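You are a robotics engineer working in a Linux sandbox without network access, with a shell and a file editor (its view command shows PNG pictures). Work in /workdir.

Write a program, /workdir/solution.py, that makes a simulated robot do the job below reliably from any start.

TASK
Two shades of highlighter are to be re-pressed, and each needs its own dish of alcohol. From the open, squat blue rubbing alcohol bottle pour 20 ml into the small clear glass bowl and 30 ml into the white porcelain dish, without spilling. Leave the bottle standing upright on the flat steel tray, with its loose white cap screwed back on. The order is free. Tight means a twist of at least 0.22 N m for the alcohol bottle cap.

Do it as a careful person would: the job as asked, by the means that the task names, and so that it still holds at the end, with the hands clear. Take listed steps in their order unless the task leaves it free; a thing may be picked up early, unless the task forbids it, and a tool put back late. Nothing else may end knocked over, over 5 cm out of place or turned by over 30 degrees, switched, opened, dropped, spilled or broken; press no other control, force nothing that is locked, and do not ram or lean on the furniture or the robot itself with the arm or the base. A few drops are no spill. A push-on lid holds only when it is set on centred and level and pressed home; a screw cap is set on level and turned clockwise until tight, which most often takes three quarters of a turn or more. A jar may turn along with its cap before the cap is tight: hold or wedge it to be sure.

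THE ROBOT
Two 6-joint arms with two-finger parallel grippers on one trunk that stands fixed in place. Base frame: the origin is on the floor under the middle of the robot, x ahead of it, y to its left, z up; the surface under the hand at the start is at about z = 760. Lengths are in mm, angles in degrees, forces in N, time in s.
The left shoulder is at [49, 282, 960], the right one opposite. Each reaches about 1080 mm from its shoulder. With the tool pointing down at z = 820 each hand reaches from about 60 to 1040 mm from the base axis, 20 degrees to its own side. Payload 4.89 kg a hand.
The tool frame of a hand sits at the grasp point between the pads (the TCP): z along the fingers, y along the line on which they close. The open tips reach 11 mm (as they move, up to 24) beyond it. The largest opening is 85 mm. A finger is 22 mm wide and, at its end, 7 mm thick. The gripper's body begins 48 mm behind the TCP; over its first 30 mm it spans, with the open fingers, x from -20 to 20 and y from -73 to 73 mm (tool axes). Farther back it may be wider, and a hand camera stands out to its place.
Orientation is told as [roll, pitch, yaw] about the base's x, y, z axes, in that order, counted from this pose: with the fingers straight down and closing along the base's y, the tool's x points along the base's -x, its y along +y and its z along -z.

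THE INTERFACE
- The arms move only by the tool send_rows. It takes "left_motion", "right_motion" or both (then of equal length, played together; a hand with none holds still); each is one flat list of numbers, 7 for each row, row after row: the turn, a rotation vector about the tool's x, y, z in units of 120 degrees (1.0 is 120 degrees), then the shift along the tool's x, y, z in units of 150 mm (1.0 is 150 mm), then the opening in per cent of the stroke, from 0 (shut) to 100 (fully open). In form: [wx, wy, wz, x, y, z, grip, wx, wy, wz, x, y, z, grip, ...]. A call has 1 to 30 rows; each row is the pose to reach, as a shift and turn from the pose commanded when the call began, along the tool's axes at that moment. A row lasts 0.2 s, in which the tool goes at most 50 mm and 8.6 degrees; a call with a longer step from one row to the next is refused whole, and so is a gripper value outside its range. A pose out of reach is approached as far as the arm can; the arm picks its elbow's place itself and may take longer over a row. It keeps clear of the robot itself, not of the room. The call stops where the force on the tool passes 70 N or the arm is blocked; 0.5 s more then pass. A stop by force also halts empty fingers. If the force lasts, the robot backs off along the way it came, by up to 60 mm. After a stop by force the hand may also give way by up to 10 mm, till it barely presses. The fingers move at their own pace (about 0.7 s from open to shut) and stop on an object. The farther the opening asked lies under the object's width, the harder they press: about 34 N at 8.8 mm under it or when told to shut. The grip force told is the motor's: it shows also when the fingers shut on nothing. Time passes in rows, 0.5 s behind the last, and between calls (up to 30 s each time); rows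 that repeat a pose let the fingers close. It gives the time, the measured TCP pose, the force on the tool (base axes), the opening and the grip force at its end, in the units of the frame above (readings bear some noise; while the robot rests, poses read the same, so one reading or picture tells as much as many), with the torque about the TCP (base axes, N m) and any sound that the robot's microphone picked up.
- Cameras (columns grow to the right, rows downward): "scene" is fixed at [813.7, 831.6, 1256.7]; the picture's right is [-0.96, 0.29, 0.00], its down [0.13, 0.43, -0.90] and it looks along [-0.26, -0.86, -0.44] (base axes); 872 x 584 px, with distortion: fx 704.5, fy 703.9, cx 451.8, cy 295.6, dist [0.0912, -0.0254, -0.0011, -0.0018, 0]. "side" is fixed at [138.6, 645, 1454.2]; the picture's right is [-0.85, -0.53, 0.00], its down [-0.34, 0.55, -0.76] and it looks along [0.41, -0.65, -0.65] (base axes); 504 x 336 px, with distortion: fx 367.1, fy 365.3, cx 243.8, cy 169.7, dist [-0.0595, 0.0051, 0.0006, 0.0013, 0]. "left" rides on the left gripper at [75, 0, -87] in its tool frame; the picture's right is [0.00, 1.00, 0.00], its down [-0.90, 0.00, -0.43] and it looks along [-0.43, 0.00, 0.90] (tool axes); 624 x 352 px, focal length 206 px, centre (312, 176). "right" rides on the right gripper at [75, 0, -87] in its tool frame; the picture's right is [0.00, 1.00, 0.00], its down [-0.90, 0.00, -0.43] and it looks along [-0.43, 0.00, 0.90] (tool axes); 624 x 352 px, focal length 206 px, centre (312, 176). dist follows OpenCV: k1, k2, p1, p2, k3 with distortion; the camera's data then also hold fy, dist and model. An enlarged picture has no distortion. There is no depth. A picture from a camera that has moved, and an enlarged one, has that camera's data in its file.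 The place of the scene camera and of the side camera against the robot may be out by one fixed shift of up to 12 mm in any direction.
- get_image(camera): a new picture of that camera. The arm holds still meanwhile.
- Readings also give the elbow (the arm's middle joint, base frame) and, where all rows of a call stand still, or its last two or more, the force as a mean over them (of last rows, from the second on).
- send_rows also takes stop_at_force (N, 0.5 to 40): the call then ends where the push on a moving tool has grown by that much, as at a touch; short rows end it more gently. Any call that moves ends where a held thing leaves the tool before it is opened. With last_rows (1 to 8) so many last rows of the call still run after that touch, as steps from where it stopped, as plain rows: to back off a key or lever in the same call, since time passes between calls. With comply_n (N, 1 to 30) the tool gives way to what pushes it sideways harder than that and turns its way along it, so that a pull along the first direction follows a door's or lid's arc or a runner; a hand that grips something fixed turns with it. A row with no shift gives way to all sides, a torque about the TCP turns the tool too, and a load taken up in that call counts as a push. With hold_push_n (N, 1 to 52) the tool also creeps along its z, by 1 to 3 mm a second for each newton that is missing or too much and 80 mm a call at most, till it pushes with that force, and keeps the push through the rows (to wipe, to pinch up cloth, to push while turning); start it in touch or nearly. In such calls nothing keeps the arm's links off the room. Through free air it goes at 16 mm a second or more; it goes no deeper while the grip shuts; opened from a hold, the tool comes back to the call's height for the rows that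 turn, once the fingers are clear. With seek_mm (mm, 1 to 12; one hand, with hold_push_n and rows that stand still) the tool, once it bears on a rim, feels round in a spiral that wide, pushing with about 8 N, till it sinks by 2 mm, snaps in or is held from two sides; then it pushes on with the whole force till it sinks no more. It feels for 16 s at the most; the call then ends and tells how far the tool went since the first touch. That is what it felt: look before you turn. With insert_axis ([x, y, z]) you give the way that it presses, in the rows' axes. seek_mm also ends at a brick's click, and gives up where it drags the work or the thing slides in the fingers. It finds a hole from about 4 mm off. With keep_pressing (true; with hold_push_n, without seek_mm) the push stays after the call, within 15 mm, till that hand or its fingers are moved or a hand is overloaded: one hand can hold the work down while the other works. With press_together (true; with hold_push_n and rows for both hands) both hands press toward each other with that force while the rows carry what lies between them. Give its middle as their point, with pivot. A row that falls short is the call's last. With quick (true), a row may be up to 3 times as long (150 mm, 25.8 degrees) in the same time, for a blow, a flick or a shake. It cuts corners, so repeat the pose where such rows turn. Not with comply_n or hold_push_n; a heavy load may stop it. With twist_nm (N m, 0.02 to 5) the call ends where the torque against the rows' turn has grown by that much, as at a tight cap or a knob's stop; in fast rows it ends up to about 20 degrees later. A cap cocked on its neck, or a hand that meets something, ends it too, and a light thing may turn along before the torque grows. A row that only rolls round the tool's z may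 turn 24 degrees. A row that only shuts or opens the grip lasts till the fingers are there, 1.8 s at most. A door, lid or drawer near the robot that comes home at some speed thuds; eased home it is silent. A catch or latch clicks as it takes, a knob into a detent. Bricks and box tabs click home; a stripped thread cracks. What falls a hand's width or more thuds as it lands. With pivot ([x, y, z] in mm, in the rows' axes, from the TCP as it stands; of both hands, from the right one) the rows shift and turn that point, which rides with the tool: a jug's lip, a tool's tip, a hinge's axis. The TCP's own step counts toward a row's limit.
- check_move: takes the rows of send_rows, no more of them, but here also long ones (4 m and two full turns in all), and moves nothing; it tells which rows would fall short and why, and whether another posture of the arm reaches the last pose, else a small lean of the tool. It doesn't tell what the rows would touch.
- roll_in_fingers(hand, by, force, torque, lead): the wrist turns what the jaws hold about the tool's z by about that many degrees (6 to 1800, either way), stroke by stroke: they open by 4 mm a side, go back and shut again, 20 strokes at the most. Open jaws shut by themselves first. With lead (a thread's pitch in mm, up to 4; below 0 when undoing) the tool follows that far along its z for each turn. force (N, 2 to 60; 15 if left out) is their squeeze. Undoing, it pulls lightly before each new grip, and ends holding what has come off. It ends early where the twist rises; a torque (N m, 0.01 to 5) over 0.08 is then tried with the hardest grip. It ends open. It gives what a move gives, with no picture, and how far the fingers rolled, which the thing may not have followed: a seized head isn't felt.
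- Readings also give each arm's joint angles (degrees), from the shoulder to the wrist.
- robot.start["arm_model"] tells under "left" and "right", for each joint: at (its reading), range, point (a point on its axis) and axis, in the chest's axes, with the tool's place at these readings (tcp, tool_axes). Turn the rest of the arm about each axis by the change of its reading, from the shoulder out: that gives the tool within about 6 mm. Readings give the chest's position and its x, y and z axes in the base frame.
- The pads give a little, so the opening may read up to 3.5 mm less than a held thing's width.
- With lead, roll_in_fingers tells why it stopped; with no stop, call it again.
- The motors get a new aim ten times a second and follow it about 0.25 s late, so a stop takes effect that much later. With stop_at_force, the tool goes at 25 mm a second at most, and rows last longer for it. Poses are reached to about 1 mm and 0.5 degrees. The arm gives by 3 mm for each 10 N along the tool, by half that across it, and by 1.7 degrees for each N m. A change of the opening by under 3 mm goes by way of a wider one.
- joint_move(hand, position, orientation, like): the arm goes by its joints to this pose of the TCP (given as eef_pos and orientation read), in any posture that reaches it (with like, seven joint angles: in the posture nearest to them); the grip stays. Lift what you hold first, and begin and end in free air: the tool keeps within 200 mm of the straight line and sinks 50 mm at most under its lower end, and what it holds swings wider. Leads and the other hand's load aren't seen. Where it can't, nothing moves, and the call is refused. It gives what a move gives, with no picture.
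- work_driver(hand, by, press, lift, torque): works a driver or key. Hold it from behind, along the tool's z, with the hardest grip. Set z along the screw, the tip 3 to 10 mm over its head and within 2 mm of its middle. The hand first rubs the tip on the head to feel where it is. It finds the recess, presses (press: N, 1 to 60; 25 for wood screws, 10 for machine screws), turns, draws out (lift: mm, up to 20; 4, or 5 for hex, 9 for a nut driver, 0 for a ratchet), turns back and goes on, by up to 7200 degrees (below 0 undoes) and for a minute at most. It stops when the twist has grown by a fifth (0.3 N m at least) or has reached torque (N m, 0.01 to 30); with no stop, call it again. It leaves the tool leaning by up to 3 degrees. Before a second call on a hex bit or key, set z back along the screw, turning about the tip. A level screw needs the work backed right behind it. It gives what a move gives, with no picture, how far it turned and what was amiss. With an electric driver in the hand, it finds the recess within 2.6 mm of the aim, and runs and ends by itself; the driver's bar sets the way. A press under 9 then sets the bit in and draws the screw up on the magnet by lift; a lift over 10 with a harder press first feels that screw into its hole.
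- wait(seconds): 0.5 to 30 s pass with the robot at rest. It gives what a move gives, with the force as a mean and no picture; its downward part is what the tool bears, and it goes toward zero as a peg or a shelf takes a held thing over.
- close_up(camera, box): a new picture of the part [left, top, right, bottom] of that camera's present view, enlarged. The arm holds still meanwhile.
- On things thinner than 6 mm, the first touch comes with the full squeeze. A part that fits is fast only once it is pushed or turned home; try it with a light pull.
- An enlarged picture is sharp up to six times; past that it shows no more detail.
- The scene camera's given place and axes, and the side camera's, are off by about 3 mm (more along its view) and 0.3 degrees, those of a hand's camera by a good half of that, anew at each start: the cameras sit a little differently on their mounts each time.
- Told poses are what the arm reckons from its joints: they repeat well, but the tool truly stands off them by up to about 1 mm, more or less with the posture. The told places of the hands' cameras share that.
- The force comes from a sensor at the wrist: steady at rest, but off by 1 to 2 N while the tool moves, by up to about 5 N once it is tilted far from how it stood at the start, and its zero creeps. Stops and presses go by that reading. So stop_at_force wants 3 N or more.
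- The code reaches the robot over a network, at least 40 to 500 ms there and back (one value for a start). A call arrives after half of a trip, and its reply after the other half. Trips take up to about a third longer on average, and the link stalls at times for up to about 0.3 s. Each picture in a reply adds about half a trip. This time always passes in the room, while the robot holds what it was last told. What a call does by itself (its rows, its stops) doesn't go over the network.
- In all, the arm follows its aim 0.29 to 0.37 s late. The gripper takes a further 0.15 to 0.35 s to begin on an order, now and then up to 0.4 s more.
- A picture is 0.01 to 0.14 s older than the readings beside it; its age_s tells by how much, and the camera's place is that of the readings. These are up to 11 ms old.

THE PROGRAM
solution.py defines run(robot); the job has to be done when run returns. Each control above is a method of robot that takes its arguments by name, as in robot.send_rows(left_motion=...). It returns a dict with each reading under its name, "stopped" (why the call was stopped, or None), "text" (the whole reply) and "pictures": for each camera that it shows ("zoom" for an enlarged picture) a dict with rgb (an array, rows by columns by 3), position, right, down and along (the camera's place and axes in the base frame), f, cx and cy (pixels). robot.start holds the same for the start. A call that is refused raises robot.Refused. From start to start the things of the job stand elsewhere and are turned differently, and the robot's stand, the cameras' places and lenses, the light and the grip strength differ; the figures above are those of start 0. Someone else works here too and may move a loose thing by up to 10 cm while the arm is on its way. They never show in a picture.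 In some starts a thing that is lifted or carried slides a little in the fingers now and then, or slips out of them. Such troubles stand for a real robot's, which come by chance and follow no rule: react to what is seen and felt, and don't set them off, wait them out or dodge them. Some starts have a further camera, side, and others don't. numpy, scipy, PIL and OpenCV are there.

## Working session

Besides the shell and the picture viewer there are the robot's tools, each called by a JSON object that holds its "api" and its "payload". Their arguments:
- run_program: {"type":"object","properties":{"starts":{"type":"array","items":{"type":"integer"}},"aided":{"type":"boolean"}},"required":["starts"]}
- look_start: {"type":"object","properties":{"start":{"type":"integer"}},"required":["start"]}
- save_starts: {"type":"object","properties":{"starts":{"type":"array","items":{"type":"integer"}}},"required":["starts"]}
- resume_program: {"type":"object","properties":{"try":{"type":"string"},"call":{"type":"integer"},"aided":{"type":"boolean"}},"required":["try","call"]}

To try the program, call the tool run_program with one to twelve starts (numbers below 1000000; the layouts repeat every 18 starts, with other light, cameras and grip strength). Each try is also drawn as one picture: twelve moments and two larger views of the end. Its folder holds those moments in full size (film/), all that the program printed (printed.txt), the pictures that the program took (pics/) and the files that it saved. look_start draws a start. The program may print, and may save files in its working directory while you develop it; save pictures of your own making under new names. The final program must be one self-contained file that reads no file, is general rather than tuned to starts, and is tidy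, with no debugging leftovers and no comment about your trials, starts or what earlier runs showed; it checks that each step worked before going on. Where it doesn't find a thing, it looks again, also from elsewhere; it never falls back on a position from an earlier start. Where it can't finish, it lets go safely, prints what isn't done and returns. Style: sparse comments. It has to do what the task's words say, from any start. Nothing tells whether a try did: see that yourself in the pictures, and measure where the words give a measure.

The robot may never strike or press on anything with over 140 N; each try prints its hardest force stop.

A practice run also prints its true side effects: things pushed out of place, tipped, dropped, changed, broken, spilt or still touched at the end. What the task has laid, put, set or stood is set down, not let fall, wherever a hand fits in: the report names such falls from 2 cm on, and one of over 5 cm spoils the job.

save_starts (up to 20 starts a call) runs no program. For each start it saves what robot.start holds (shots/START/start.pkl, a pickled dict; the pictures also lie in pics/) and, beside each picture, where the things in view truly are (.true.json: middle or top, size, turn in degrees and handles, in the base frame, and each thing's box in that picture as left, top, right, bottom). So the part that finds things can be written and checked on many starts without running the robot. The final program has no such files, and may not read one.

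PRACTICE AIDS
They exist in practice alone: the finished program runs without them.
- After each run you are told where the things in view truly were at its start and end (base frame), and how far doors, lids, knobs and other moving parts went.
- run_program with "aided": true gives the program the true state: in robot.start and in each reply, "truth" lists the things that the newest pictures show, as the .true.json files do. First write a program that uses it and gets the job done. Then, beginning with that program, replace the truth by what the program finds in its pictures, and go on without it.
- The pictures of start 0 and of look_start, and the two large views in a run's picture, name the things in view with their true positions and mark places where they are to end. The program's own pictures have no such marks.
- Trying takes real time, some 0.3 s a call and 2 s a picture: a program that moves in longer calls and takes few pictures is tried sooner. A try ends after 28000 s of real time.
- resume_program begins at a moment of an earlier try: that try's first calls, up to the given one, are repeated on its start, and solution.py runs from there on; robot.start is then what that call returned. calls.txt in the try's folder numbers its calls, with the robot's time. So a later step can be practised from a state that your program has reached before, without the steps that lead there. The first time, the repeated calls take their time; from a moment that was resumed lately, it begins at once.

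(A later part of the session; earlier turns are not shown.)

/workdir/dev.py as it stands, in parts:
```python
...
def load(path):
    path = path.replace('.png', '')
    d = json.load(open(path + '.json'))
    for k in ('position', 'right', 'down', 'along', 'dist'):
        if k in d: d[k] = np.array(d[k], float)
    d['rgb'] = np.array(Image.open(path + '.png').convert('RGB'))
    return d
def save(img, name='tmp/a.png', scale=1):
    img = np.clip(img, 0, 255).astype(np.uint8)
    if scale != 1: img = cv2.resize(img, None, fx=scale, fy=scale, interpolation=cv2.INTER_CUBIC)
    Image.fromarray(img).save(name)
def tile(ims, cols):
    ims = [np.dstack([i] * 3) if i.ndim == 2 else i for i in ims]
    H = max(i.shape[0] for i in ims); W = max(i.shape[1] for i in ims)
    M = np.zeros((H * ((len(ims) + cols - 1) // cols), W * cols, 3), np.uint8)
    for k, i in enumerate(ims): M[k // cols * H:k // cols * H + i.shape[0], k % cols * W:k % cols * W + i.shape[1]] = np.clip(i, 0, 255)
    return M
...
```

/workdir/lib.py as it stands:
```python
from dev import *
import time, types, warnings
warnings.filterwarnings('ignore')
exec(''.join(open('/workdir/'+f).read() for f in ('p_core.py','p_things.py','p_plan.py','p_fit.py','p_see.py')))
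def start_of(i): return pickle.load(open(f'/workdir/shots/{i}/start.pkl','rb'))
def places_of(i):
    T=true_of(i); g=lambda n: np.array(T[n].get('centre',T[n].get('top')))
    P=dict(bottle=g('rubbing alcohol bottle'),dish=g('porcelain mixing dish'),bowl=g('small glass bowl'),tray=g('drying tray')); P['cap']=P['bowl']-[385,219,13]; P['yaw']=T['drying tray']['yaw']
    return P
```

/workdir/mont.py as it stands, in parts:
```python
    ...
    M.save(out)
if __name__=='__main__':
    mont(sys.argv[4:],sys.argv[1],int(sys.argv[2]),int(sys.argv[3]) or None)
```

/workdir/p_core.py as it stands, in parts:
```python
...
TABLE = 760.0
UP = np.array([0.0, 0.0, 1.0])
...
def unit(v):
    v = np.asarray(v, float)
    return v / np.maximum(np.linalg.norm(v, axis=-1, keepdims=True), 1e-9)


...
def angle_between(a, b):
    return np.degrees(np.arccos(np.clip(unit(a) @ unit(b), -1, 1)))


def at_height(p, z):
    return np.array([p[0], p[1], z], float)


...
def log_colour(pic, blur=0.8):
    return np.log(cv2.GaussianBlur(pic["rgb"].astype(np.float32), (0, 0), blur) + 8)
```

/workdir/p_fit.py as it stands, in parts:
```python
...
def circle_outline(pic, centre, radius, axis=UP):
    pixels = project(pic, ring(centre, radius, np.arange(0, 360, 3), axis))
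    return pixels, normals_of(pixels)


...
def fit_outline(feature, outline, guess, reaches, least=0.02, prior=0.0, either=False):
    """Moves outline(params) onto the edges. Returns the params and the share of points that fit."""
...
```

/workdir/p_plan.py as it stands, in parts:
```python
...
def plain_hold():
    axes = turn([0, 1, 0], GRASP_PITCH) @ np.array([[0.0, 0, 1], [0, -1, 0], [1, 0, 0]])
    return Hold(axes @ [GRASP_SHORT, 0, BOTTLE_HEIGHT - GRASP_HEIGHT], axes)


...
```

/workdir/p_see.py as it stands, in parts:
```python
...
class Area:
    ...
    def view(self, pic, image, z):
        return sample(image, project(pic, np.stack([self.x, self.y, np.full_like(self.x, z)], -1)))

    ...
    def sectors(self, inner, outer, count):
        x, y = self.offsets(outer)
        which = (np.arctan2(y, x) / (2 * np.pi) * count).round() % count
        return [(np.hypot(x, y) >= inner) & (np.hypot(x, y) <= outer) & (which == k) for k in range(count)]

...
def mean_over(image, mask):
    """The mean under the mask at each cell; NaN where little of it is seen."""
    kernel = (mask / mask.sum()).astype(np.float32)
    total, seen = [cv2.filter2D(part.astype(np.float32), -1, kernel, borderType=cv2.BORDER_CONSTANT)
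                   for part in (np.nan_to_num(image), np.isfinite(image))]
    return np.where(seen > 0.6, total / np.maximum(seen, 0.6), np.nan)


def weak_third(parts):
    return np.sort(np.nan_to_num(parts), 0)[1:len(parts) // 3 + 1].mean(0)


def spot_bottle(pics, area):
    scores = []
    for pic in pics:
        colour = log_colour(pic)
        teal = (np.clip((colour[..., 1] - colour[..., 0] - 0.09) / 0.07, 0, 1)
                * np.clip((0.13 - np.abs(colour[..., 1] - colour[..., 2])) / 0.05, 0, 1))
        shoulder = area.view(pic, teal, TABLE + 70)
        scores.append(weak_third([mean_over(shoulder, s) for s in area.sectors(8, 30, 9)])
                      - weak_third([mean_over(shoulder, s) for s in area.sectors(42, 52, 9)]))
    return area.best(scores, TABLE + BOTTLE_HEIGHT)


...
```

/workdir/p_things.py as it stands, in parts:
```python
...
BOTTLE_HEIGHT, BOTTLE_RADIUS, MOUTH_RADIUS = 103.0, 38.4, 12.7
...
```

{"api": "run_program", "payload": {"starts": [1,7,14], "aided": true}}

```text
start 1: the program ran to its end; ended at 209 s after 114 calls; force stops 0; side effects: none; picture: runs/012_start1/film.png
truly, at the start (base frame, mm): rubbing alcohol bottle middle [538.0, 73.0, 811.0], turned -76.0 degrees; small glass bowl middle [945.0, 150.0, 781.0], turned -90.0 degrees; porcelain mixing dish middle [648.0, -382.0, 775.0], turned -71.0 degrees; drying tray top [498.0, 381.0, 761.0], turned -91.0 degrees; alcohol bottle cap middle [560.0, -70.0, 768.0], turned -90.0 degrees; drying tray middle [498.0, 381.0, 764.0], turned -91.0 degrees
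truly, at the end (base frame, mm): rubbing alcohol bottle middle [502.0, 381.0, 813.0], turned -33.0 degrees; small glass bowl middle [945.0, 150.0, 781.0], turned -90.0 degrees; porcelain mixing dish middle [648.0, -382.0, 775.0], turned -71.0 degrees; drying tray top [498.0, 381.0, 761.0], turned -91.0 degrees; alcohol bottle cap middle [502.0, 381.0, 860.0], turned 11.0 degrees; drying tray middle [498.0, 381.0, 764.0], turned -91.0 degrees; sponge middle [740.0, -550.0, 776.0]; makeup spatula middle [835.0, 285.0, 767.0], turned -1.0 degrees; silicone applicator brush middle [842.0, 269.0, 769.0], turned 0.0 degrees; lipstick cap middle [835.0, 235.0, 775.0], turned 86.0 degrees; peach highlighter pan middle [792.0, 105.0, 771.0], turned -87.0 degrees
truly, parts that move: palette lid turns from 0 (shut) to 180 (open) degrees: 180 at the start, 180 to 180 on the way, 180 at the end; compact lid turns from 0 (shut) to 110 (open) degrees: 110 at the start, 110 to 110 on the way, 110 at the end; dial turns from 0 (shut) to 355 (open) degrees: 0 at the start, 0 to 0 on the way, 0 at the end; compact lid turns from 0 (shut) to 110 (open) degrees: -0 at the start, -0 to -0 on the way, -0 at the end; compact lid turns from 0 (shut) to 110 (open) degrees: -0 at the start, -0 to -0 on the way, -0 at the end; digital scale tare button slides from 0 (shut) to 2 (open) mm: -0 at the start, -0 to -0 on the way, -0 at the end

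start 7: the program ran to its end; ended at 54 s after 34 calls; force stops 0; side effects: none; picture: runs/012_start7/film.png
truly, at the start (base frame, mm): rubbing alcohol bottle middle [536.0, 125.0, 811.0], turned -52.0 degrees; small glass bowl middle [845.0, 99.0, 781.0], turned -90.0 degrees; porcelain mixing dish middle [490.0, -247.0, 775.0], turned 126.0 degrees; drying tray top [415.0, 410.0, 761.0], turned -22.0 degrees; alcohol bottle cap middle [460.0, -120.0, 768.0], turned -90.0 degrees; sticky note middle [716.0, -16.0, 773.0], its own corners [[678.0, 19.0, 774.0], [681.0, -54.0, 772.0], [754.0, -51.0, 772.0], [751.0, 23.0, 774.0]], 100% lying open; paper towel middle [723.0, -205.0, 761.0], its own corners [[702.0, -127.0, 764.0], [647.0, -233.0, 760.0], [745.0, -283.0, 760.0], [799.0, -177.0, 761.0]], 100% lying open; palette lid middle [741.0, -8.0, 770.0], turned to 180.0 degrees (shut 0.0, open 180.0); peach highlighter pan middle [692.0, 54.0, 771.0], turned -87.0 degrees; sticky note middle [768.0, -13.0, 773.0], its own corners [[729.0, 21.0, 774.0], [733.0, -52.0, 772.0], [807.0, -47.0, 772.0], [802.0, 26.0, 775.0]], 100% lying open; copper highlighter pan middle [723.0, 56.0, 771.0], turned -87.0 degrees; highlighter palette middle [738.0, 57.0, 770.0], turned -87.0 degrees; bronze highlighter pan middle [753.0, 58.0, 771.0], turned -87.0 degrees; drying tray middle [415.0, 410.0, 764.0], turned -22.0 degrees; champagne highlighter pan middle [783.0, 59.0, 771.0], turned -87.0 degrees; ribbed hand towel middle [748.0, 100.0, 763.0], its own corners [[605.0, 273.0, 763.0], [615.0, -76.0, 763.0], [874.0, -88.0, 763.0], [870.0, 283.0, 763.0]], 100% lying open
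truly, at the end (base frame, mm): rubbing alcohol bottle middle [539.0, 120.0, 811.0], turned -55.0 degrees; small glass bowl middle [845.0, 99.0, 781.0], turned -90.0 degrees; porcelain mixing dish middle [490.0, -247.0, 775.0], turned 126.0 degrees; drying tray top [415.0, 410.0, 761.0], turned -22.0 degrees; peach highlighter pan middle [692.0, 54.0, 771.0], turned -87.0 degrees; copper highlighter pan middle [723.0, 56.0, 771.0], turned -87.0 degrees; lipstick cap middle [735.0, 185.0, 775.0], turned 86.0 degrees; highlighter palette middle [738.0, 57.0, 770.0], turned -87.0 degrees; ribbed hand towel middle [748.0, 100.0, 763.0], its own corners [[605.0, 273.0, 763.0], [615.0, -76.0, 763.0], [874.0, -88.0, 763.0], [870.0, 283.0, 763.0]], 100% lying open; silicone applicator brush middle [742.0, 219.0, 769.0], turned 0.0 degrees; sticky note middle [716.0, -16.0, 773.0], its own corners [[678.0, 19.0, 774.0], [681.0, -54.0, 772.0], [754.0, -51.0, 772.0], [751.0, 23.0, 774.0]], 100% lying open; bronze highlighter pan middle [753.0, 58.0, 771.0], turned -87.0 degrees; makeup spatula middle [736.0, 235.0, 767.0], turned -1.0 degrees; lipstick middle [769.0, 182.0, 775.0], turned 86.0 degrees; palette lid middle [741.0, -8.0, 770.0], turned to 180.0 degrees (shut 0.0, open 180.0); alcohol bottle cap middle [460.0, -120.0, 768.0], turned -90.0 degrees
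truly, parts that move: palette lid turns from 0 (shut) to 180 (open) degrees: 180 at the start, 180 to 180 on the way, 180 at the end; compact lid turns from 0 (shut) to 110 (open) degrees: -0 at the start, -0 to -0 on the way, -0 at the end; compact lid turns from 0 (shut) to 110 (open) degrees: -0 at the start, -0 to -0 on the way, -0 at the end; compact lid turns from 0 (shut) to 110 (open) degrees: 110 at the start, 110 to 110 on the way, 110 at the end
Traceback (most recent call last):
  File "solution.py", line 657, in run
    try: flow(R(), aid)
         ~~~~^^^^^^^^^^
  File "solution.py", line 708, in flow
    if H.width < 70: raise Trouble('lost')
                     ^^^^^^^^^^^^^^^^^^^^^
<run_path>.Trouble: lost

start 14: the program ran to its end; ended at 193 s after 110 calls; force stops 0; side effects: none; picture: runs/012_start14/film.png
truly, at the start (base frame, mm): rubbing alcohol bottle middle [667.0, -140.0, 811.0], turned -158.0 degrees; small glass bowl middle [995.0, 0.0, 781.0], turned -90.0 degrees; porcelain mixing dish middle [636.0, -302.0, 775.0], turned -13.0 degrees; drying tray top [629.0, 58.0, 761.0], turned 142.0 degrees; drying tray middle [629.0, 58.0, 764.0], turned 142.0 degrees; alcohol bottle cap middle [610.0, -220.0, 768.0], turned -90.0 degrees; peach highlighter pan middle [842.0, -45.0, 771.0], turned -87.0 degrees; lipstick cap middle [885.0, 85.0, 775.0], turned 86.0 degrees
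truly, at the end (base frame, mm): rubbing alcohol bottle middle [641.0, 64.0, 814.0], turned -126.0 degrees; small glass bowl middle [995.0, 0.0, 781.0], turned -90.0 degrees; porcelain mixing dish middle [636.0, -302.0, 775.0], turned -13.0 degrees; drying tray top [630.0, 59.0, 761.0], turned 142.0 degrees; drying tray middle [630.0, 59.0, 764.0], turned 142.0 degrees; peach highlighter pan middle [842.0, -45.0, 771.0], turned -87.0 degrees; alcohol bottle cap middle [823.0, -157.0, 782.0], turned -71.0 degrees; copper highlighter pan middle [873.0, -44.0, 771.0], turned -87.0 degrees; sticky note middle [866.0, -116.0, 773.0], its own corners [[828.0, -81.0, 774.0], [831.0, -154.0, 772.0], [904.0, -151.0, 772.0], [901.0, -77.0, 774.0]], 100% lying open; lipstick cap middle [885.0, 85.0, 775.0], turned 86.0 degrees; highlighter palette middle [888.0, -43.0, 770.0], turned -87.0 degrees; ribbed hand towel middle [898.0, 0.0, 763.0], its own corners [[755.0, 173.0, 763.0], [765.0, -176.0, 763.0], [1024.0, -188.0, 763.0], [1020.0, 184.0, 763.0]], 100% lying open; silicone applicator brush middle [892.0, 119.0, 769.0], turned 0.0 degrees; bronze highlighter pan middle [903.0, -42.0, 771.0], turned -87.0 degrees; palette lid middle [891.0, -108.0, 770.0], turned to 180.0 degrees (shut 0.0, open 180.0); makeup spatula middle [885.0, 135.0, 767.0], turned -1.0 degrees
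truly, parts that move: palette lid turns from 0 (shut) to 180 (open) degrees: 180 at the start, 180 to 180 on the way, 180 at the end; compact lid turns from 0 (shut) to 110 (open) degrees: -0 at the start, -0 to -0 on the way, -0 at the end; dial turns from 0 (shut) to 355 (open) degrees: 0 at the start, 0 to 0 on the way, 0 at the end
```

```bash
cd /workdir; ls -d runs/01*
```

```text
runs/010_start0
runs/011_start1
runs/011_start14
runs/011_start7
runs/012_start1
runs/012_start14
runs/012_start7
```

```bash
cd /workdir; for s in 1 7 14; do echo == $s; sed -e 's/the force on the tool changed by as much as was asked; the commanded pose now lies on the row.s line, as far along as the tool got/FORCE/; s/np.float64//g' runs/012_start$s/notes.txt | cut -c1-230 | grep -v -e '^bottle \[' ; echo; done
```

```text
== 1
holder left {'grasp': (-11, 0), 'dish': (-69, -80), 'bowl': (-40, -70), 'tray': (34, 0)}
bottle moved [0. 0. 0.]
approach None
grasp 31.8 left [535.3, 73.9, 808.4] [-0.2, 75.2, 168.1] F [1.0, 1.4, 0.0] T [0.02, -0.04, -0.2] w 76.0 37.4 []
regrasp -4.7 37.4 left [535.2, 73.4, 808.3] [0.1, 75.2, 175.6] F [1.2, 1.2, -1.2] T [0.02, -0.2, -0.16] w 74.8 37.3 []
regrasp -19.2 43.8 left [535.1, 73.8, 808.2] [-0.5, 75.1, 160.5] F [1.3, 0.8, -0.7] T [0.01, -0.12, -0.13] w 76.4 37.4 []
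regrasp -9.3 49.7 left [534.6, 73.9, 808.2] [0.0, 75.1, 170.9] F [1.3, 0.9, -0.6] T [0.02, -0.12, -0.13] w 75.7 37.2 []
lifted 53.5 left [535.0, 74.0, 890.6] [0.0, 75.1, 170.9] F [1.4, 1.3, -2.6] T [0.0, -0.16, -0.2] w 75.7 37.8 []
dish [648.0, -382.0, 775.0] yaw -71.0 tilt 0 @12 bottle [687.0, -343.0, 886.0] yaw -125.0 tilt 60 @12
look 60.4 left [688.5, -338.3, 884.5] [-72.3, 26.4, 46.8] F [-0.6, 1.5, -2.7] T [-0.13, -0.13, -0.03] w 75.7 36.7 []
ready 63.0 left [695.1, -350.4, 850.9] [-76.2, 13.9, 45.4] F [1.5, 0.8, -2.0] T [-0.02, -0.03, -0.18] w 75.7 38.1 []
poured 70.3 left [695.5, -350.9, 851.1] [-76.0, 13.5, 45.6] F [1.4, 0.9, -1.8] T [-0.03, -0.05, -0.15] w 75.7 37.4 []
poured 77.2 left [695.4, -350.8, 850.9] [-75.9, 13.7, 45.6] F [0.0, 0.9, -1.5] T [0.0, -0.08, -0.04] w 75.7 37.7 []
bowl [945.0, 150.0, 781.0] yaw -90.0 tilt 0 @20 bottle [952.0, 207.0, 885.0] yaw -105.0 tilt 60 @20
look 92.3 left [950.0, 212.1, 884.2] [-63.3, 23.8, 84.4] F [1.3, 0.5, -2.2] T [-0.04, -0.09, -0.09] w 75.7 37.1 []
ready 95.0 left [961.9, 204.2, 849.8] [-67.5, 8.4, 83.2] F [1.8, -0.1, -1.3] T [0.05, 0.04, -0.01] w 75.7 37.1 []
poured 102.2 left [962.4, 204.0, 849.7] [-67.4, 8.4, 83.5] F [1.7, 0.0, -1.6] T [0.04, -0.02, -0.02] w 75.7 36.9 []
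poured 109.1 left [962.1, 203.8, 850.2] [-67.3, 8.6, 83.5] F [1.4, 0.8, -1.7] T [-0.03, -0.09, -0.13] w 75.7 36.6 []
waiting 120.6 left [538.2, 614.3, 890.4] [-0.4, 75.3, -158.2] F [1.2, 0.8, -1.0] T [0.01, -0.03, -0.07] w 75.7 37.1 []
cap [560.0, -70.0, 768.0] yaw -90.0 tilt 0 @30
down None
cap grip 134.1 right [560.2, -69.5, 787.0] [0.0, 0.1, -10.0] F [-0.3, -0.1, 0.2] T [0.02, -0.05, 0.0] w 33.1 37.6 []
cap grip 2 139.6 right [560.3, -69.4, 787.0] [0.0, 0.1, 80.1] F [0.0, 0.2, 0.1] T [-0.02, -0.01, 0.0] w 33.5 37.9 []
cap [560.0, -70.0, 768.0] yaw -90.0 tilt 0 @32
cap up 142.3 right [559.9, -69.8, 930.2] [0.0, 0.0, 80.1] F [0.2, -0.1, -0.9] T [0.02, 0.01, -0.01] w 33.5 37.4 []
cap [560.0, -70.0, 911.0] yaw -90.0 tilt 0 @33
capping ((4.008342868401103), array([538.,  73., 811.]), 760, (-19.99100055113383), (160.00899944886618))
tray [498.0, 381.0, 764.0] yaw -91.0 tilt 0 @34
stood 154.9 left [535.8, 74.3, 808.2] [-0.2, 75.2, 160.0] F [1.1, 1.1, 0.3] T [-0.01, -0.06, -0.18] w 75.7 36.5 ["stopped in row 5 (left hand): FORCE"]
beside 160.7 right [539.0, 72.9, 912.8] [-0.3, 0.0, 30.2] F [0.0, 0.0, 0.1] T [0.0, -0.01, -0.01] w 33.5 37.5 []
cap [539.0, 73.0, 876.0] yaw -140.0 tilt 0 @38 [540.  73. 863.]
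seated 165.6 right [539.4, 73.1, 880.5] [-0.2, 0.0, 30.2] F [-0.3, -0.3, 0.3] T [0.04, -0.05, 0.0] w 33.5 38.2 ["stopped in row 7 (right hand): FORCE"]
cap [539.0, 73.0, 862.0] yaw -140.0 tilt 0 @39
stroke 0 168.8 right [539.5, 72.7, 879.5] [0.1, -0.1, -70.1] F [-0.8, -1.2, 4.4] T [-0.01, 0.02, 0.03] w 33.5 37.9 []
again 175.2 right [539.0, 73.1, 877.4] [-0.1, 0.0, 30.0] F [0.0, -0.9, 0.5] T [-0.03, -0.08, 0.0] w 33.5 37.6 []
stroke 1 178.2 right [539.3, 73.0, 876.1] [0.0, 0.0, -69.8] F [-0.8, -1.3, 4.3] T [-0.01, -0.05, 0.04] w 33.5 37.7 []
again 184.6 right [539.3, 72.8, 873.8] [-0.1, 0.0, 29.9] F [-0.1, -0.7, 0.4] T [-0.04, -0.11, 0.0] w 33.5 38.1 []
stroke 2 187.0 right [539.1, 72.6, 872.9] [0.0, -0.1, -36.4] F [0.7, -0.5, 0.1] T [0.06, -0.11, -0.41] w 33.1 37.5 ['stopped in row 9 (right hand): the torque grew by the amount asked; the commanded pose is now the measured one']
cap [539.0, 73.0, 859.0] yaw -43.0 tilt 0 @40 bottle [539.0, 73.0, 812.0] yaw -87.0 tilt 0 @40
on tray 203.6 left [498.4, 379.4, 809.3] [0.1, 75.1, -145.7] F [2.0, 0.6, 1.3] T [0.01, 0.1, 0.05] w 75.7 36.9 ["stopped in row 5 (left hand): FORCE"]

== 7
holder right {'grasp': (40, 0), 'dish': (-26, -60), 'bowl': (57, 70), 'tray': (58, 0)}
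bottle moved [0. 0. 0.]
approach None
grasp 31.6 right [534.5, 123.2, 808.5] [-0.4, 74.8, -139.6] F [0.3, -4.1, 3.5] T [-0.18, 0.36, 0.42] w 76.0 23.6 []
regrasp 48.1 37.4 right [534.9, 123.0, 808.0] [-0.2, 74.7, -132.3] F [1.2, -3.8, 4.3] T [-0.31, 0.45, 0.44] w 75.1 24.4 []
regrasp 33.6 43.6 right [534.4, 123.3, 808.7] [-0.7, 74.9, -147.1] F [1.1, -3.4, 3.9] T [-0.17, 0.5, 0.47] w 76.0 23.4 []
regrasp 40.9 49.5 right [535.5, 123.1, 808.4] [-0.3, 74.8, -139.6] F [0.6, -3.1, 3.8] T [-0.25, 0.42, 0.39] w 76.0 23.3 []
lifted 53.6 right [535.4, 123.6, 890.6] [-0.3, 74.9, -139.7] F [1.3, -3.1, 4.0] T [-0.26, 0.47, 0.42] w 0.0 5.0 ['stopped in row 5 (right hand): the held thing left the tool; the commanded pose is now the measured one']

== 14
holder right {'grasp': (16, 0), 'dish': (35, 60), 'bowl': (24, 90), 'tray': (32, 0)}
bottle moved [0. 0. 0.]
approach None
grasp 28.7 right [664.3, -141.0, 808.4] [-0.1, 74.8, -163.6] F [-2.7, 0.5, 0.1] T [-0.01, 0.04, 0.08] w 76.0 29.9 []
regrasp 24.0 33.7 right [664.7, -141.4, 808.7] [0.3, 74.8, -156.1] F [-2.5, 0.6, -0.8] T [0.02, -0.06, 0.0] w 76.4 29.9 []
regrasp 9.5 39.2 right [663.8, -142.1, 809.2] [-0.4, 74.7, -171.2] F [-1.9, 1.1, -0.2] T [-0.02, 0.0, 0.05] w 74.4 29.5 []
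lifted 42.7 right [665.0, -141.5, 890.9] [-0.4, 74.7, -171.2] F [-2.1, 0.8, -2.3] T [0.0, -0.05, 0.09] w 74.4 29.6 []
dish [636.0, -302.0, 775.0] yaw -13.0 tilt 0 @11 bottle [629.0, -361.0, 884.0] yaw -150.0 tilt 60 @11
look 48.5 right [625.8, -364.3, 884.8] [53.6, 21.7, -99.1] F [-1.4, 0.4, -1.3] T [-0.02, 0.04, 0.14] w 74.4 29.7 []
ready 50.7 right [637.7, -358.0, 840.3] [56.9, 9.1, -97.7] F [-1.3, 0.5, -1.0] T [-0.01, 0.09, 0.14] w 74.0 27.7 []
poured 57.5 right [638.4, -358.1, 839.9] [56.7, 8.9, -98.0] F [-0.5, 1.1, -1.1] T [-0.06, 0.12, 0.07] w 74.0 28.2 []
poured 64.1 right [638.3, -358.4, 840.1] [56.9, 9.0, -97.9] F [-1.0, 0.7, -1.7] T [-0.02, -0.02, 0.13] w 74.0 27.8 []
bowl [995.0, 0.0, 781.0] yaw -90.0 tilt 0 @19 bottle [1010.0, -59.0, 887.0] yaw -144.0 tilt 60 @19
look 77.8 right [1001.4, -58.1, 890.2] [81.2, 29.1, -83.5] F [-2.4, 1.1, -2.0] T [0.02, 0.01, 0.05] w 73.6 27.6 []
ready 80.0 right [1015.7, -54.4, 866.3] [86.3, 13.6, -81.6] F [-2.6, 0.5, -1.3] T [0.03, 0.11, 0.16] w 73.6 27.8 []
poured 86.9 right [1016.1, -54.1, 866.0] [86.2, 13.3, -81.5] F [-2.5, 0.5, -1.6] T [0.03, 0.04, 0.17] w 73.6 27.7 []
poured 93.5 right [1015.7, -54.0, 866.3] [86.1, 13.5, -81.5] F [-2.2, 0.9, -1.5] T [0.04, 0.05, 0.1] w 73.6 28.2 []
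waiting 105.8 right [537.9, -613.5, 891.7] [0.6, 74.8, 158.2] F [-0.4, 1.0, -1.6] T [-0.03, 0.02, 0.14] w 73.6 27.6 []
cap [610.0, -220.0, 768.0] yaw -90.0 tilt 0 @29
down None
cap grip 119.1 left [609.8, -220.3, 787.2] [0.1, -0.2, -94.2] F [0.2, -0.2, 0.7] T [0.02, -0.01, 0.0] w 33.1 29.6 []
cap grip 2 124.6 left [609.8, -220.5, 787.2] [0.1, -0.3, -4.4] F [0.0, -0.6, 0.1] T [0.12, 0.0, 0.02] w 33.1 30.0 []
cap [610.0, -221.0, 768.0] yaw -90.0 tilt 0 @31
cap up 127.0 left [609.5, -220.2, 929.9] [0.1, -0.3, -4.4] F [-0.2, -0.1, 0.0] T [0.01, -0.04, -0.01] w 33.1 29.8 []
cap [609.0, -221.0, 911.0] yaw -87.0 tilt 0 @32
capping ((0.4600348708073639), array([629.,  58., 764.]), 761, (40.031676408539305), (40.031676408539305))
tray [629.0, 58.0, 764.0] yaw 142.0 tilt 0 @33
stood 140.9 right [628.8, 56.0, 822.7] [0.1, 75.1, -140.3] F [-2.3, 1.0, 0.9] T [0.1, -0.07, -0.05] w 73.6 27.4 ["stopped in row 3 (right hand): FORCE"]
beside 146.0 left [635.6, 91.1, 914.0] [-0.1, 0.2, -89.7] F [0.0, -0.3, 0.6] T [0.05, -0.03, 0.01] w 33.1 29.9 []
cap [636.0, 61.0, 877.0] yaw -173.0 tilt 0 @37 [636.  61. 864.]
seated 149.5 left [636.5, 61.1, 895.6] [-0.2, 0.2, -89.7] F [-0.5, 0.2, 1.6] T [-0.05, -0.04, -0.01] w 33.1 29.7 ["stopped in row 3 (left hand): FORCE"]
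cap [636.0, 61.0, 876.0] yaw -172.0 tilt 0 @38
stroke 0 152.5 left [635.5, 60.4, 894.7] [0.2, -0.2, 169.9] F [-4.3, -1.7, 5.4] T [0.05, 0.1, 0.03] w 33.1 29.7 []
again 158.9 left [636.0, 60.7, 893.6] [0.5, 0.0, -90.0] F [0.3, -1.4, 2.9] T [0.06, -0.08, -0.02] w 34.8 30.0 []
stroke 1 162.9 left [639.0, 56.8, 900.4] [0.9, 1.5, 170.3] F [8.6, -13.3, 14.5] T [-0.47, -0.2, 0.2] w 32.8 29.3 []
again 170.1 left [636.5, 61.1, 894.3] [-0.8, 1.4, -90.4] F [0.9, -0.5, 2.4] T [0.04, -0.12, -0.02] w 0.0 24.1 []
stroke 2 172.9 left [636.4, 61.1, 894.4] [-1.2, -0.9, 169.7] F [0.1, 0.8, 3.6] T [0.1, -0.09, -0.02] w 0.0 24.4 []
again 179.3 left [636.4, 60.6, 894.2] [-0.1, -0.2, -89.9] F [0.0, 0.2, 4.4] T [0.03, -0.08, -0.01] w 0.0 19.4 []
stroke 3 180.5 left [636.2, 60.8, 894.3] [0.1, -0.1, -103.8] F [0.3, 0.2, 1.4] T [-0.07, -0.03, 0.0] w 0.0 24.2 ['stopped in row 4 (left hand): the held thing left the tool; the commanded pose is now the measured one']
cap [823.0, -157.0, 782.0] yaw -71.0 tilt 90 @39 bottle [635.0, 61.0, 817.0] yaw -125.0 tilt 12 @39
```

```bash
cd /workdir
for s in 1 7 14; do echo == $s; grep -e '^bottle \[' runs/012_start$s/notes.txt | cut -c1-150; done
cat > tmp/sheet.py <<'EOF'
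import sys; sys.path.insert(0,'.')
from dev import *
def sheet(runs, pat, cols, w, out='tmp/a.png'):
    import re
    ims=[]
    for r in runs:
        for k,e in enumerate(pickle.load(open(f'runs/{r}/log.pkl','rb'))):
            if re.fullmatch(pat,e['tag']):
                a=e['pic']['rgb']; a=cv2.resize(a,(w,int(w*a.shape[0]/a.shape[1])),interpolation=cv2.INTER_AREA)
                cv2.putText(a,f"{r[2:]} {k} {e['tag']}",(2,12),0,.42,(255,255,0)); ims.append(a)
    save(tile(ims,cols),out)
if __name__=='__main__': sheet(sys.argv[4:],sys.argv[1],int(sys.argv[2]),int(sys.argv[3]))
EOF
python3 tmp/sheet.py '(empty|pool|after) .*' 4 470 012_start1 012_start14
```

```text
== 1
bottle [538.0, 73.0, 811.0] yaw -76.0 tilt 0 @6
bottle [538.0, 73.0, 811.0] yaw -76.0 tilt 0 @7
bottle [538.0, 73.0, 811.0] yaw -76.0 tilt 0 @8
bottle [538.0, 73.0, 811.0] yaw -76.0 tilt 0 @9
bottle [539.0, 73.0, 811.0] yaw -76.0 tilt 0 @10
bottle [539.0, 73.0, 894.0] yaw -76.0 tilt 0 @11 [537.8691754   73.54043256 944.60515374]
bottle [695.0, -356.0, 851.0] yaw -111.0 tilt 73 @16
bottle [694.0, -356.0, 851.0] yaw -112.0 tilt 73 @17
bottle [965.0, 199.0, 849.0] yaw -98.0 tilt 76 @24
bottle [965.0, 199.0, 850.0] yaw -99.0 tilt 76 @25
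bottle [540.0, 73.0, 812.0] yaw -87.0 tilt 0 @35 [538.42876822  73.30205379 862.21012573]
== 7
bottle [536.0, 125.0, 811.0] yaw -52.0 tilt 0 @6
bottle [536.0, 125.0, 811.0] yaw -52.0 tilt 0 @7
bottle [537.0, 125.0, 811.0] yaw -52.0 tilt 0 @8
bottle [537.0, 125.0, 811.0] yaw -52.0 tilt 0 @9
bottle [537.0, 125.0, 811.0] yaw -52.0 tilt 0 @10
bottle [539.0, 120.0, 811.0] yaw -55.0 tilt 0 @11 [537.79751101 125.55718006 944.59464221]
== 14
bottle [667.0, -140.0, 811.0] yaw -158.0 tilt 0 @6
bottle [667.0, -140.0, 811.0] yaw -158.0 tilt 0 @7
bottle [667.0, -141.0, 811.0] yaw -158.0 tilt 0 @8
bottle [668.0, -141.0, 811.0] yaw -159.0 tilt 0 @9
bottle [669.0, -141.0, 893.0] yaw -159.0 tilt 0 @10 [ 668.25614772 -141.07418453  944.88348065]
bottle [644.0, -357.0, 836.0] yaw -157.0 tilt 72 @15
bottle [644.0, -357.0, 836.0] yaw -157.0 tilt 72 @16
bottle [1025.0, -56.0, 865.0] yaw -147.0 tilt 76 @23
bottle [1025.0, -56.0, 865.0] yaw -147.0 tilt 76 @24
bottle [636.0, 61.0, 817.0] yaw -125.0 tilt 12 @34 [631.02334262  57.87098528 876.7051494 ]
```

View /workdir/tmp/a.png

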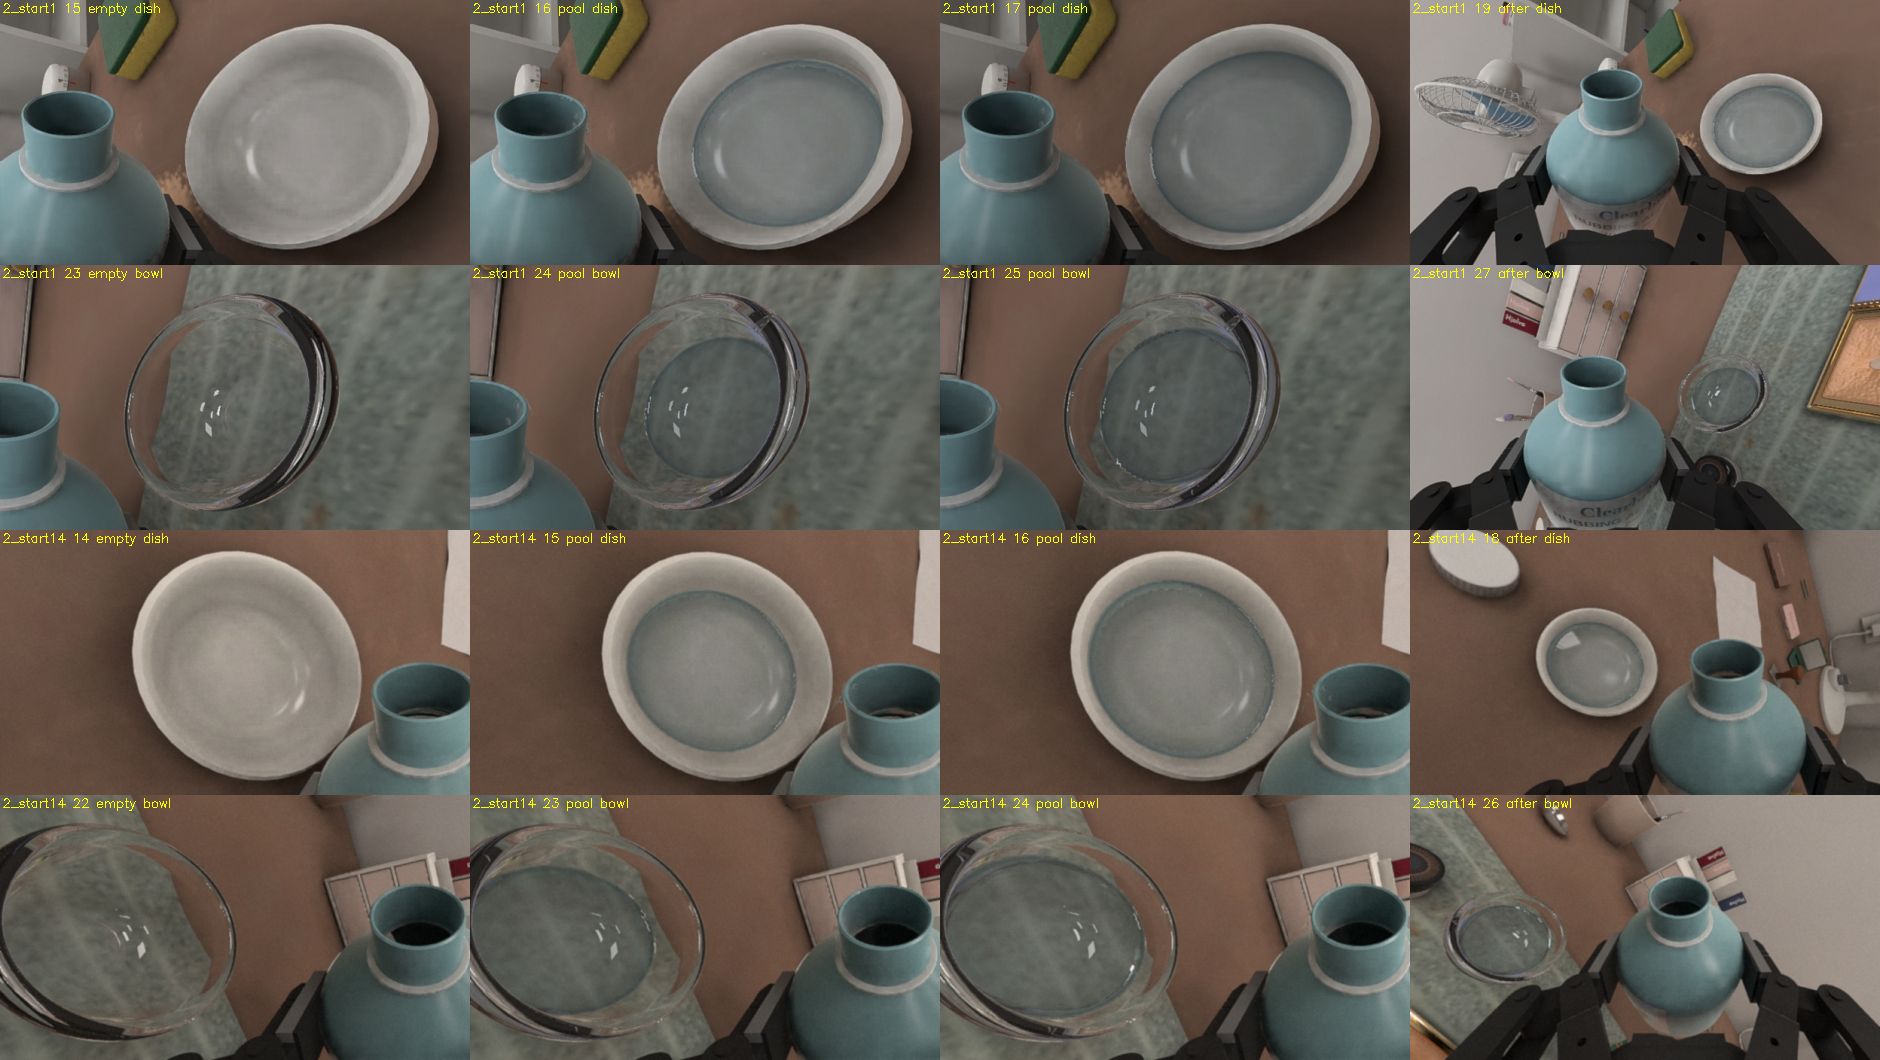

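```bash
cd /workdir && python3 - <<'EOF'
s=open('p_see.py').read()
old=s[s.index("        shoulder = area.view(pic, teal, TABLE + 70)"):s.index("    return area.best(scores, TABLE + BOTTLE_HEIGHT)")]
new='''        body, neck = [area.view(pic, teal, TABLE + z) for z in (66, BOTTLE_HEIGHT - 4)]
        inside = weak_third([mean_over(body, s) for s in area.sectors(8, 31, 9)])
        outside = np.nan_to_num([mean_over(body, s) for s in area.sectors(42, 50, 9)]).mean(0)
        scores.append(inside * mean_over(neck, area.sectors(0, 12, 1)[0]) - outside / 2)
'''
s=s.replace(old,new)
s=s.rstrip()+'''


def fit_mouth(pic, centre, axis, standing=False):
    """The bottle's mouth and axis, from the edge of the dark opening near that guess."""
    sides = unit(np.cross(axis, pic["right"])), unit(np.cross(np.cross(axis, pic["right"]), axis))

    def posed(q):
        return centre + q[:3], unit(axis + np.radians(q[3]) * sides[0] + np.radians(q[4]) * sides[1])

    def outline(q):
        return circle_outline(pic, posed(q)[0], MOUTH_RADIUS, posed(q)[1])

    colour = log_colour(pic, 1.0)
    teal = np.clip((colour[..., 1] - colour[..., 0] - 0.03) / 0.07, 0, 1)
    light = colour[..., 1]
    scale = pic["f"] / ((centre - pic["position"]) @ pic["along"])
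    best = (-np.inf, None)
    for depth in (-10, -5, 0, 5, 10):
        for pitch in (0,) if standing else (-16, -8, 0, 8, 16):
            q = np.array([*(depth * pic["along"]), pitch, 0])
            shift, score = slide(light, teal, *outline(q), scale)
            if score > best[0]:
                best = (score, q + [*((shift[0] * pic["right"] + shift[1] * pic["down"]) / scale), 0, 0])
    q, share = fit_outline(-light, outline, best[1], np.array([0.8, 0.5, 0.3]) * scale + 1, least=0.01,
                           prior=np.array([0, 0, 0, 1, 1]) * (100 if standing else 0))
    return (*posed(q), share)


def slide(light, teal, pixels, normals, scale):
    """Where in the picture an outline best lies between a darker inside and a lighter teal rim."""
    shrink = max(scale / 2.5, 1)
    small = [cv2.resize(part, None, fx=1 / shrink, fy=1 / shrink, interpolation=cv2.INTER_AREA)
             for part in (light, teal)]
    middle = pixels.mean(0)
    columns, rows = np.meshgrid(*[np.arange(n, dtype=np.float32) for n in small[0].shape[::-1]])
    total = 0
    for point, normal in zip(pixels[::3] - middle, normals[::3]):
        def at(image, mm):
            x, y = (point + normal * mm * scale) / shrink
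            return cv2.remap(image, columns + np.float32(x), rows + np.float32(y), cv2.INTER_LINEAR)

        total += np.clip(at(small[0], 0.45) - at(small[0], -0.9), -0.1, 0.25) * at(small[1], -0.5) * at(small[1], 0.3)
    row, column = np.unravel_index(total.argmax(), total.shape)
    return (np.array([column, row]) + 0.5) * shrink - 0.5 - middle, total.max()


'''
open('p_see.py','w').write(s)
EOF
cat >> lib.py <<'EOF'
import re
def log_of(r): return pickle.load(open(f'/workdir/runs/{r}/log.pkl','rb'))
def entries(runs, pat):
    for r in runs:
        for k,e in enumerate(log_of(r)):
            if re.fullmatch(pat,e['tag']): yield r,k,e
def draw(pic,*curves,w=None,text=''):
    a=pic['rgb'].copy()
    for c,col in zip(curves,((255,0,0),(0,255,0),(255,255,0),(0,255,255))):
        for x,y in c: 
            if 0<=x<a.shape[1]-.5 and 0<=y<a.shape[0]-.5: cv2.circle(a,(int(round(x)),int(round(y))),1,col,-1)
    if w: a=cv2.resize(a,(w,int(w*a.shape[0]/a.shape[1])),interpolation=cv2.INTER_AREA)
    cv2.putText(a,text,(2,12),0,.42,(255,255,0))
    return a
EOF
cat > tmp/t7.py <<'EOF'
import sys; sys.path.insert(0,'.')
from lib import *
hold=plain_hold(); ims=[]
for r,k,e in entries(sys.argv[1:],'hover zoom|at bottle|gripped|lifted|mouth|stood|beside mouth zoom'):
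    p,R=e['pose']; t=time.time(); T=e['truth']['bottle']
    if e['tag'] in('hover zoom','beside mouth zoom'):
        g=at_height(T['centre'],863); c,ax,sh=fit_mouth(e['pic'],g+[3,-3,0],UP,True); print(r,k,e['tag'],'err',c-g,'%.2f %.1fs'%(sh,time.time()-t))
    else:
        c,ax,sh=fit_mouth(e['pic'],p+R@hold.mouth,R@hold.axes[:,2]); a=hold.axes.T@R.T@ax
        print(r,k,e['tag'],'hold',hold.axes.T@(R.T@(c-p)-hold.mouth),'fwd %.2f left %.2f'%(np.degrees(a[0]),np.degrees(a[1])),'tilt %.2f'%angle_between(ax,UP),T['tilt'],'centre err',c-51.5*ax-T['centre'],'%.2f %.1fs'%(sh,time.time()-t))
    ims.append(draw(e['pic'],circle_outline(e['pic'],c,MOUTH_RADIUS,ax)[0],w=312,text=f'{r[2:]} {k}'))
save(tile(ims,6))
EOF
python3 tmp/t7.py 012_start1 012_start14 012_start7
```

```text
012_start1 5 hover zoom err [ 0.91  0.05 -1.15] 0.97 0.1s
012_start1 6 at bottle hold [ 0.24 -0.2   0.15] fwd 0.42 left 0.04 tilt 0.22 0 centre err [0.15 0.08 0.07] 1.00 0.2s
012_start1 10 gripped hold [1.44 0.03 0.37] fwd 0.33 left -0.03 tilt 0.23 0 centre err [-0.3   0.3   0.07] 1.00 0.2s
012_start1 11 lifted hold [1.45 0.03 0.33] fwd 0.34 left -0.01 tilt 0.24 0 centre err [ 0.09  0.39 -0.56] 1.00 0.2s
012_start1 14 mouth hold [ 1.59 -0.12  0.15] fwd 0.50 left 0.14 tilt 72.97 73 centre err [ 0.7   0.69 -0.22] 0.93 0.5s
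012_start1 18 mouth hold [ 1.6  -0.11  0.15] fwd 0.51 left 0.24 tilt 73.00 73 centre err [ 0.99  0.3  -0.33] 0.93 0.5s
012_start1 22 mouth hold [ 1.7  -0.08  0.13] fwd 0.44 left 0.14 tilt 76.19 76 centre err [ 0.56  1.01 -0.16] 0.97 0.5s
012_start1 26 mouth hold [ 1.58 -0.09  0.14] fwd 0.57 left 0.08 tilt 76.04 76 centre err [-0.42  0.72 -0.64] 0.96 0.5s
012_start1 29 mouth hold [ 1.63 -0.02  0.42] fwd 0.30 left 0.01 tilt 0.09 0 centre err [ 0.24  0.91 -0.66] 1.00 0.2s
012_start1 35 stood hold [1.63 0.08 0.27] fwd 0.39 left 0.04 tilt 0.19 0 centre err [-0.17 -0.1  -1.01] 1.00 0.2s
012_start1 37 beside mouth zoom err [ 0.8   0.08 -1.62] 0.47 0.3s
012_start14 5 hover zoom err [ 1.26  0.93 -1.37] 0.97 0.1s
012_start14 6 at bottle hold [0.56 0.64 0.04] fwd 0.20 left 0.07 tilt 0.40 0 centre err [ 0.39  0.6  -0.17] 1.00 0.2s
012_start14 9 gripped hold [ 1.58  0.3  -0.68] fwd 0.11 left 0.11 tilt 0.41 0 centre err [ 0.2  -0.18 -0.  ] 1.00 0.2s
012_start14 10 lifted hold [ 1.59  0.31 -0.73] fwd 0.11 left 0.11 tilt 0.41 0 centre err [ 0.41  0.42 -0.35] 1.00 0.2s
012_start14 13 mouth hold [ 3.66  0.1  -3.56] fwd -1.54 left -0.11 tilt 72.13 72 centre err [ 0.51 -0.12 -1.04] 0.88 0.5s
012_start14 17 mouth hold [ 3.57  0.   -3.56] fwd -1.34 left -0.19 tilt 72.27 72 centre err [ 0.88 -0.63 -0.08] 0.88 0.5s
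012_start14 21 mouth hold [-1.56 -0.28 -6.99] fwd -3.64 left 0.55 tilt 76.49 76 centre err [-3.2  -0.56  0.98] 0.75 0.5s
012_start14 25 mouth hold [-1.66 -0.23 -7.01] fwd -3.52 left 0.80 tilt 76.78 76 centre err [-3.35 -0.29  1.13] 0.81 0.5s
012_start14 28 mouth hold [-0.02  0.08 -8.32] fwd -5.13 left 0.03 tilt 4.94 6 centre err [ 0.91 -0.34 -0.94] 1.00 0.2s
012_start14 34 stood hold [-3.57  0.   -9.62] fwd -10.84 left -0.08 tilt 11.00 12 centre err [-0.17  0.91 -0.47] 0.80 0.2s
012_start14 36 beside mouth zoom err [-37.39  19.3  -34.93] 0.17 0.2s
012_start7 5 hover zoom err [ 0.8   0.13 -0.84] 0.99 0.1s
012_start7 6 at bottle hold [-0.71  0.18  0.26] fwd 0.08 left 0.01 tilt 0.29 0 centre err [ 0.08 -0.12  0.15] 1.00 0.2s
012_start7 10 gripped hold [-0.43  0.17  0.16] fwd 0.06 left -0.04 tilt 0.29 0 centre err [ 0.28 -0.1   0.05] 1.00 0.2s
012_start7 11 lifted hold [  0.18  -1.47 -11.58] fwd 9.24 left 5.13 tilt 10.68 0 centre err [-3.55 -4.35 71.4 ] 0.21 0.2s
```

```bash
cd /workdir && cat > tmp/t8.py <<'EOF'
import sys; sys.path.insert(0,'.')
from lib import *
hold=plain_hold(); ims=[]
for r,ks in (('012_start14',(13,21,34)),('012_start1',(14,36,37,38,39,40)),('012_start14',(31,32,38))):
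  L=log_of(r)
  for k in ks:
    e=L[k]; p,R=e['pose']; cur=[]
    if e['tag'] in('mouth','stood'):
        c,ax,sh=fit_mouth(e['pic'],p+R@hold.mouth,R@hold.axes[:,2]); cur=[circle_outline(e['pic'],c,MOUTH_RADIUS,ax)[0][::2]]
    ims.append(draw(e['pic'],*cur,w=520,text=f'{r[2:]} {k} {e["tag"]}'))
save(tile(ims,3))
EOF
python3 tmp/t8.py
```

```text
(no output)
```

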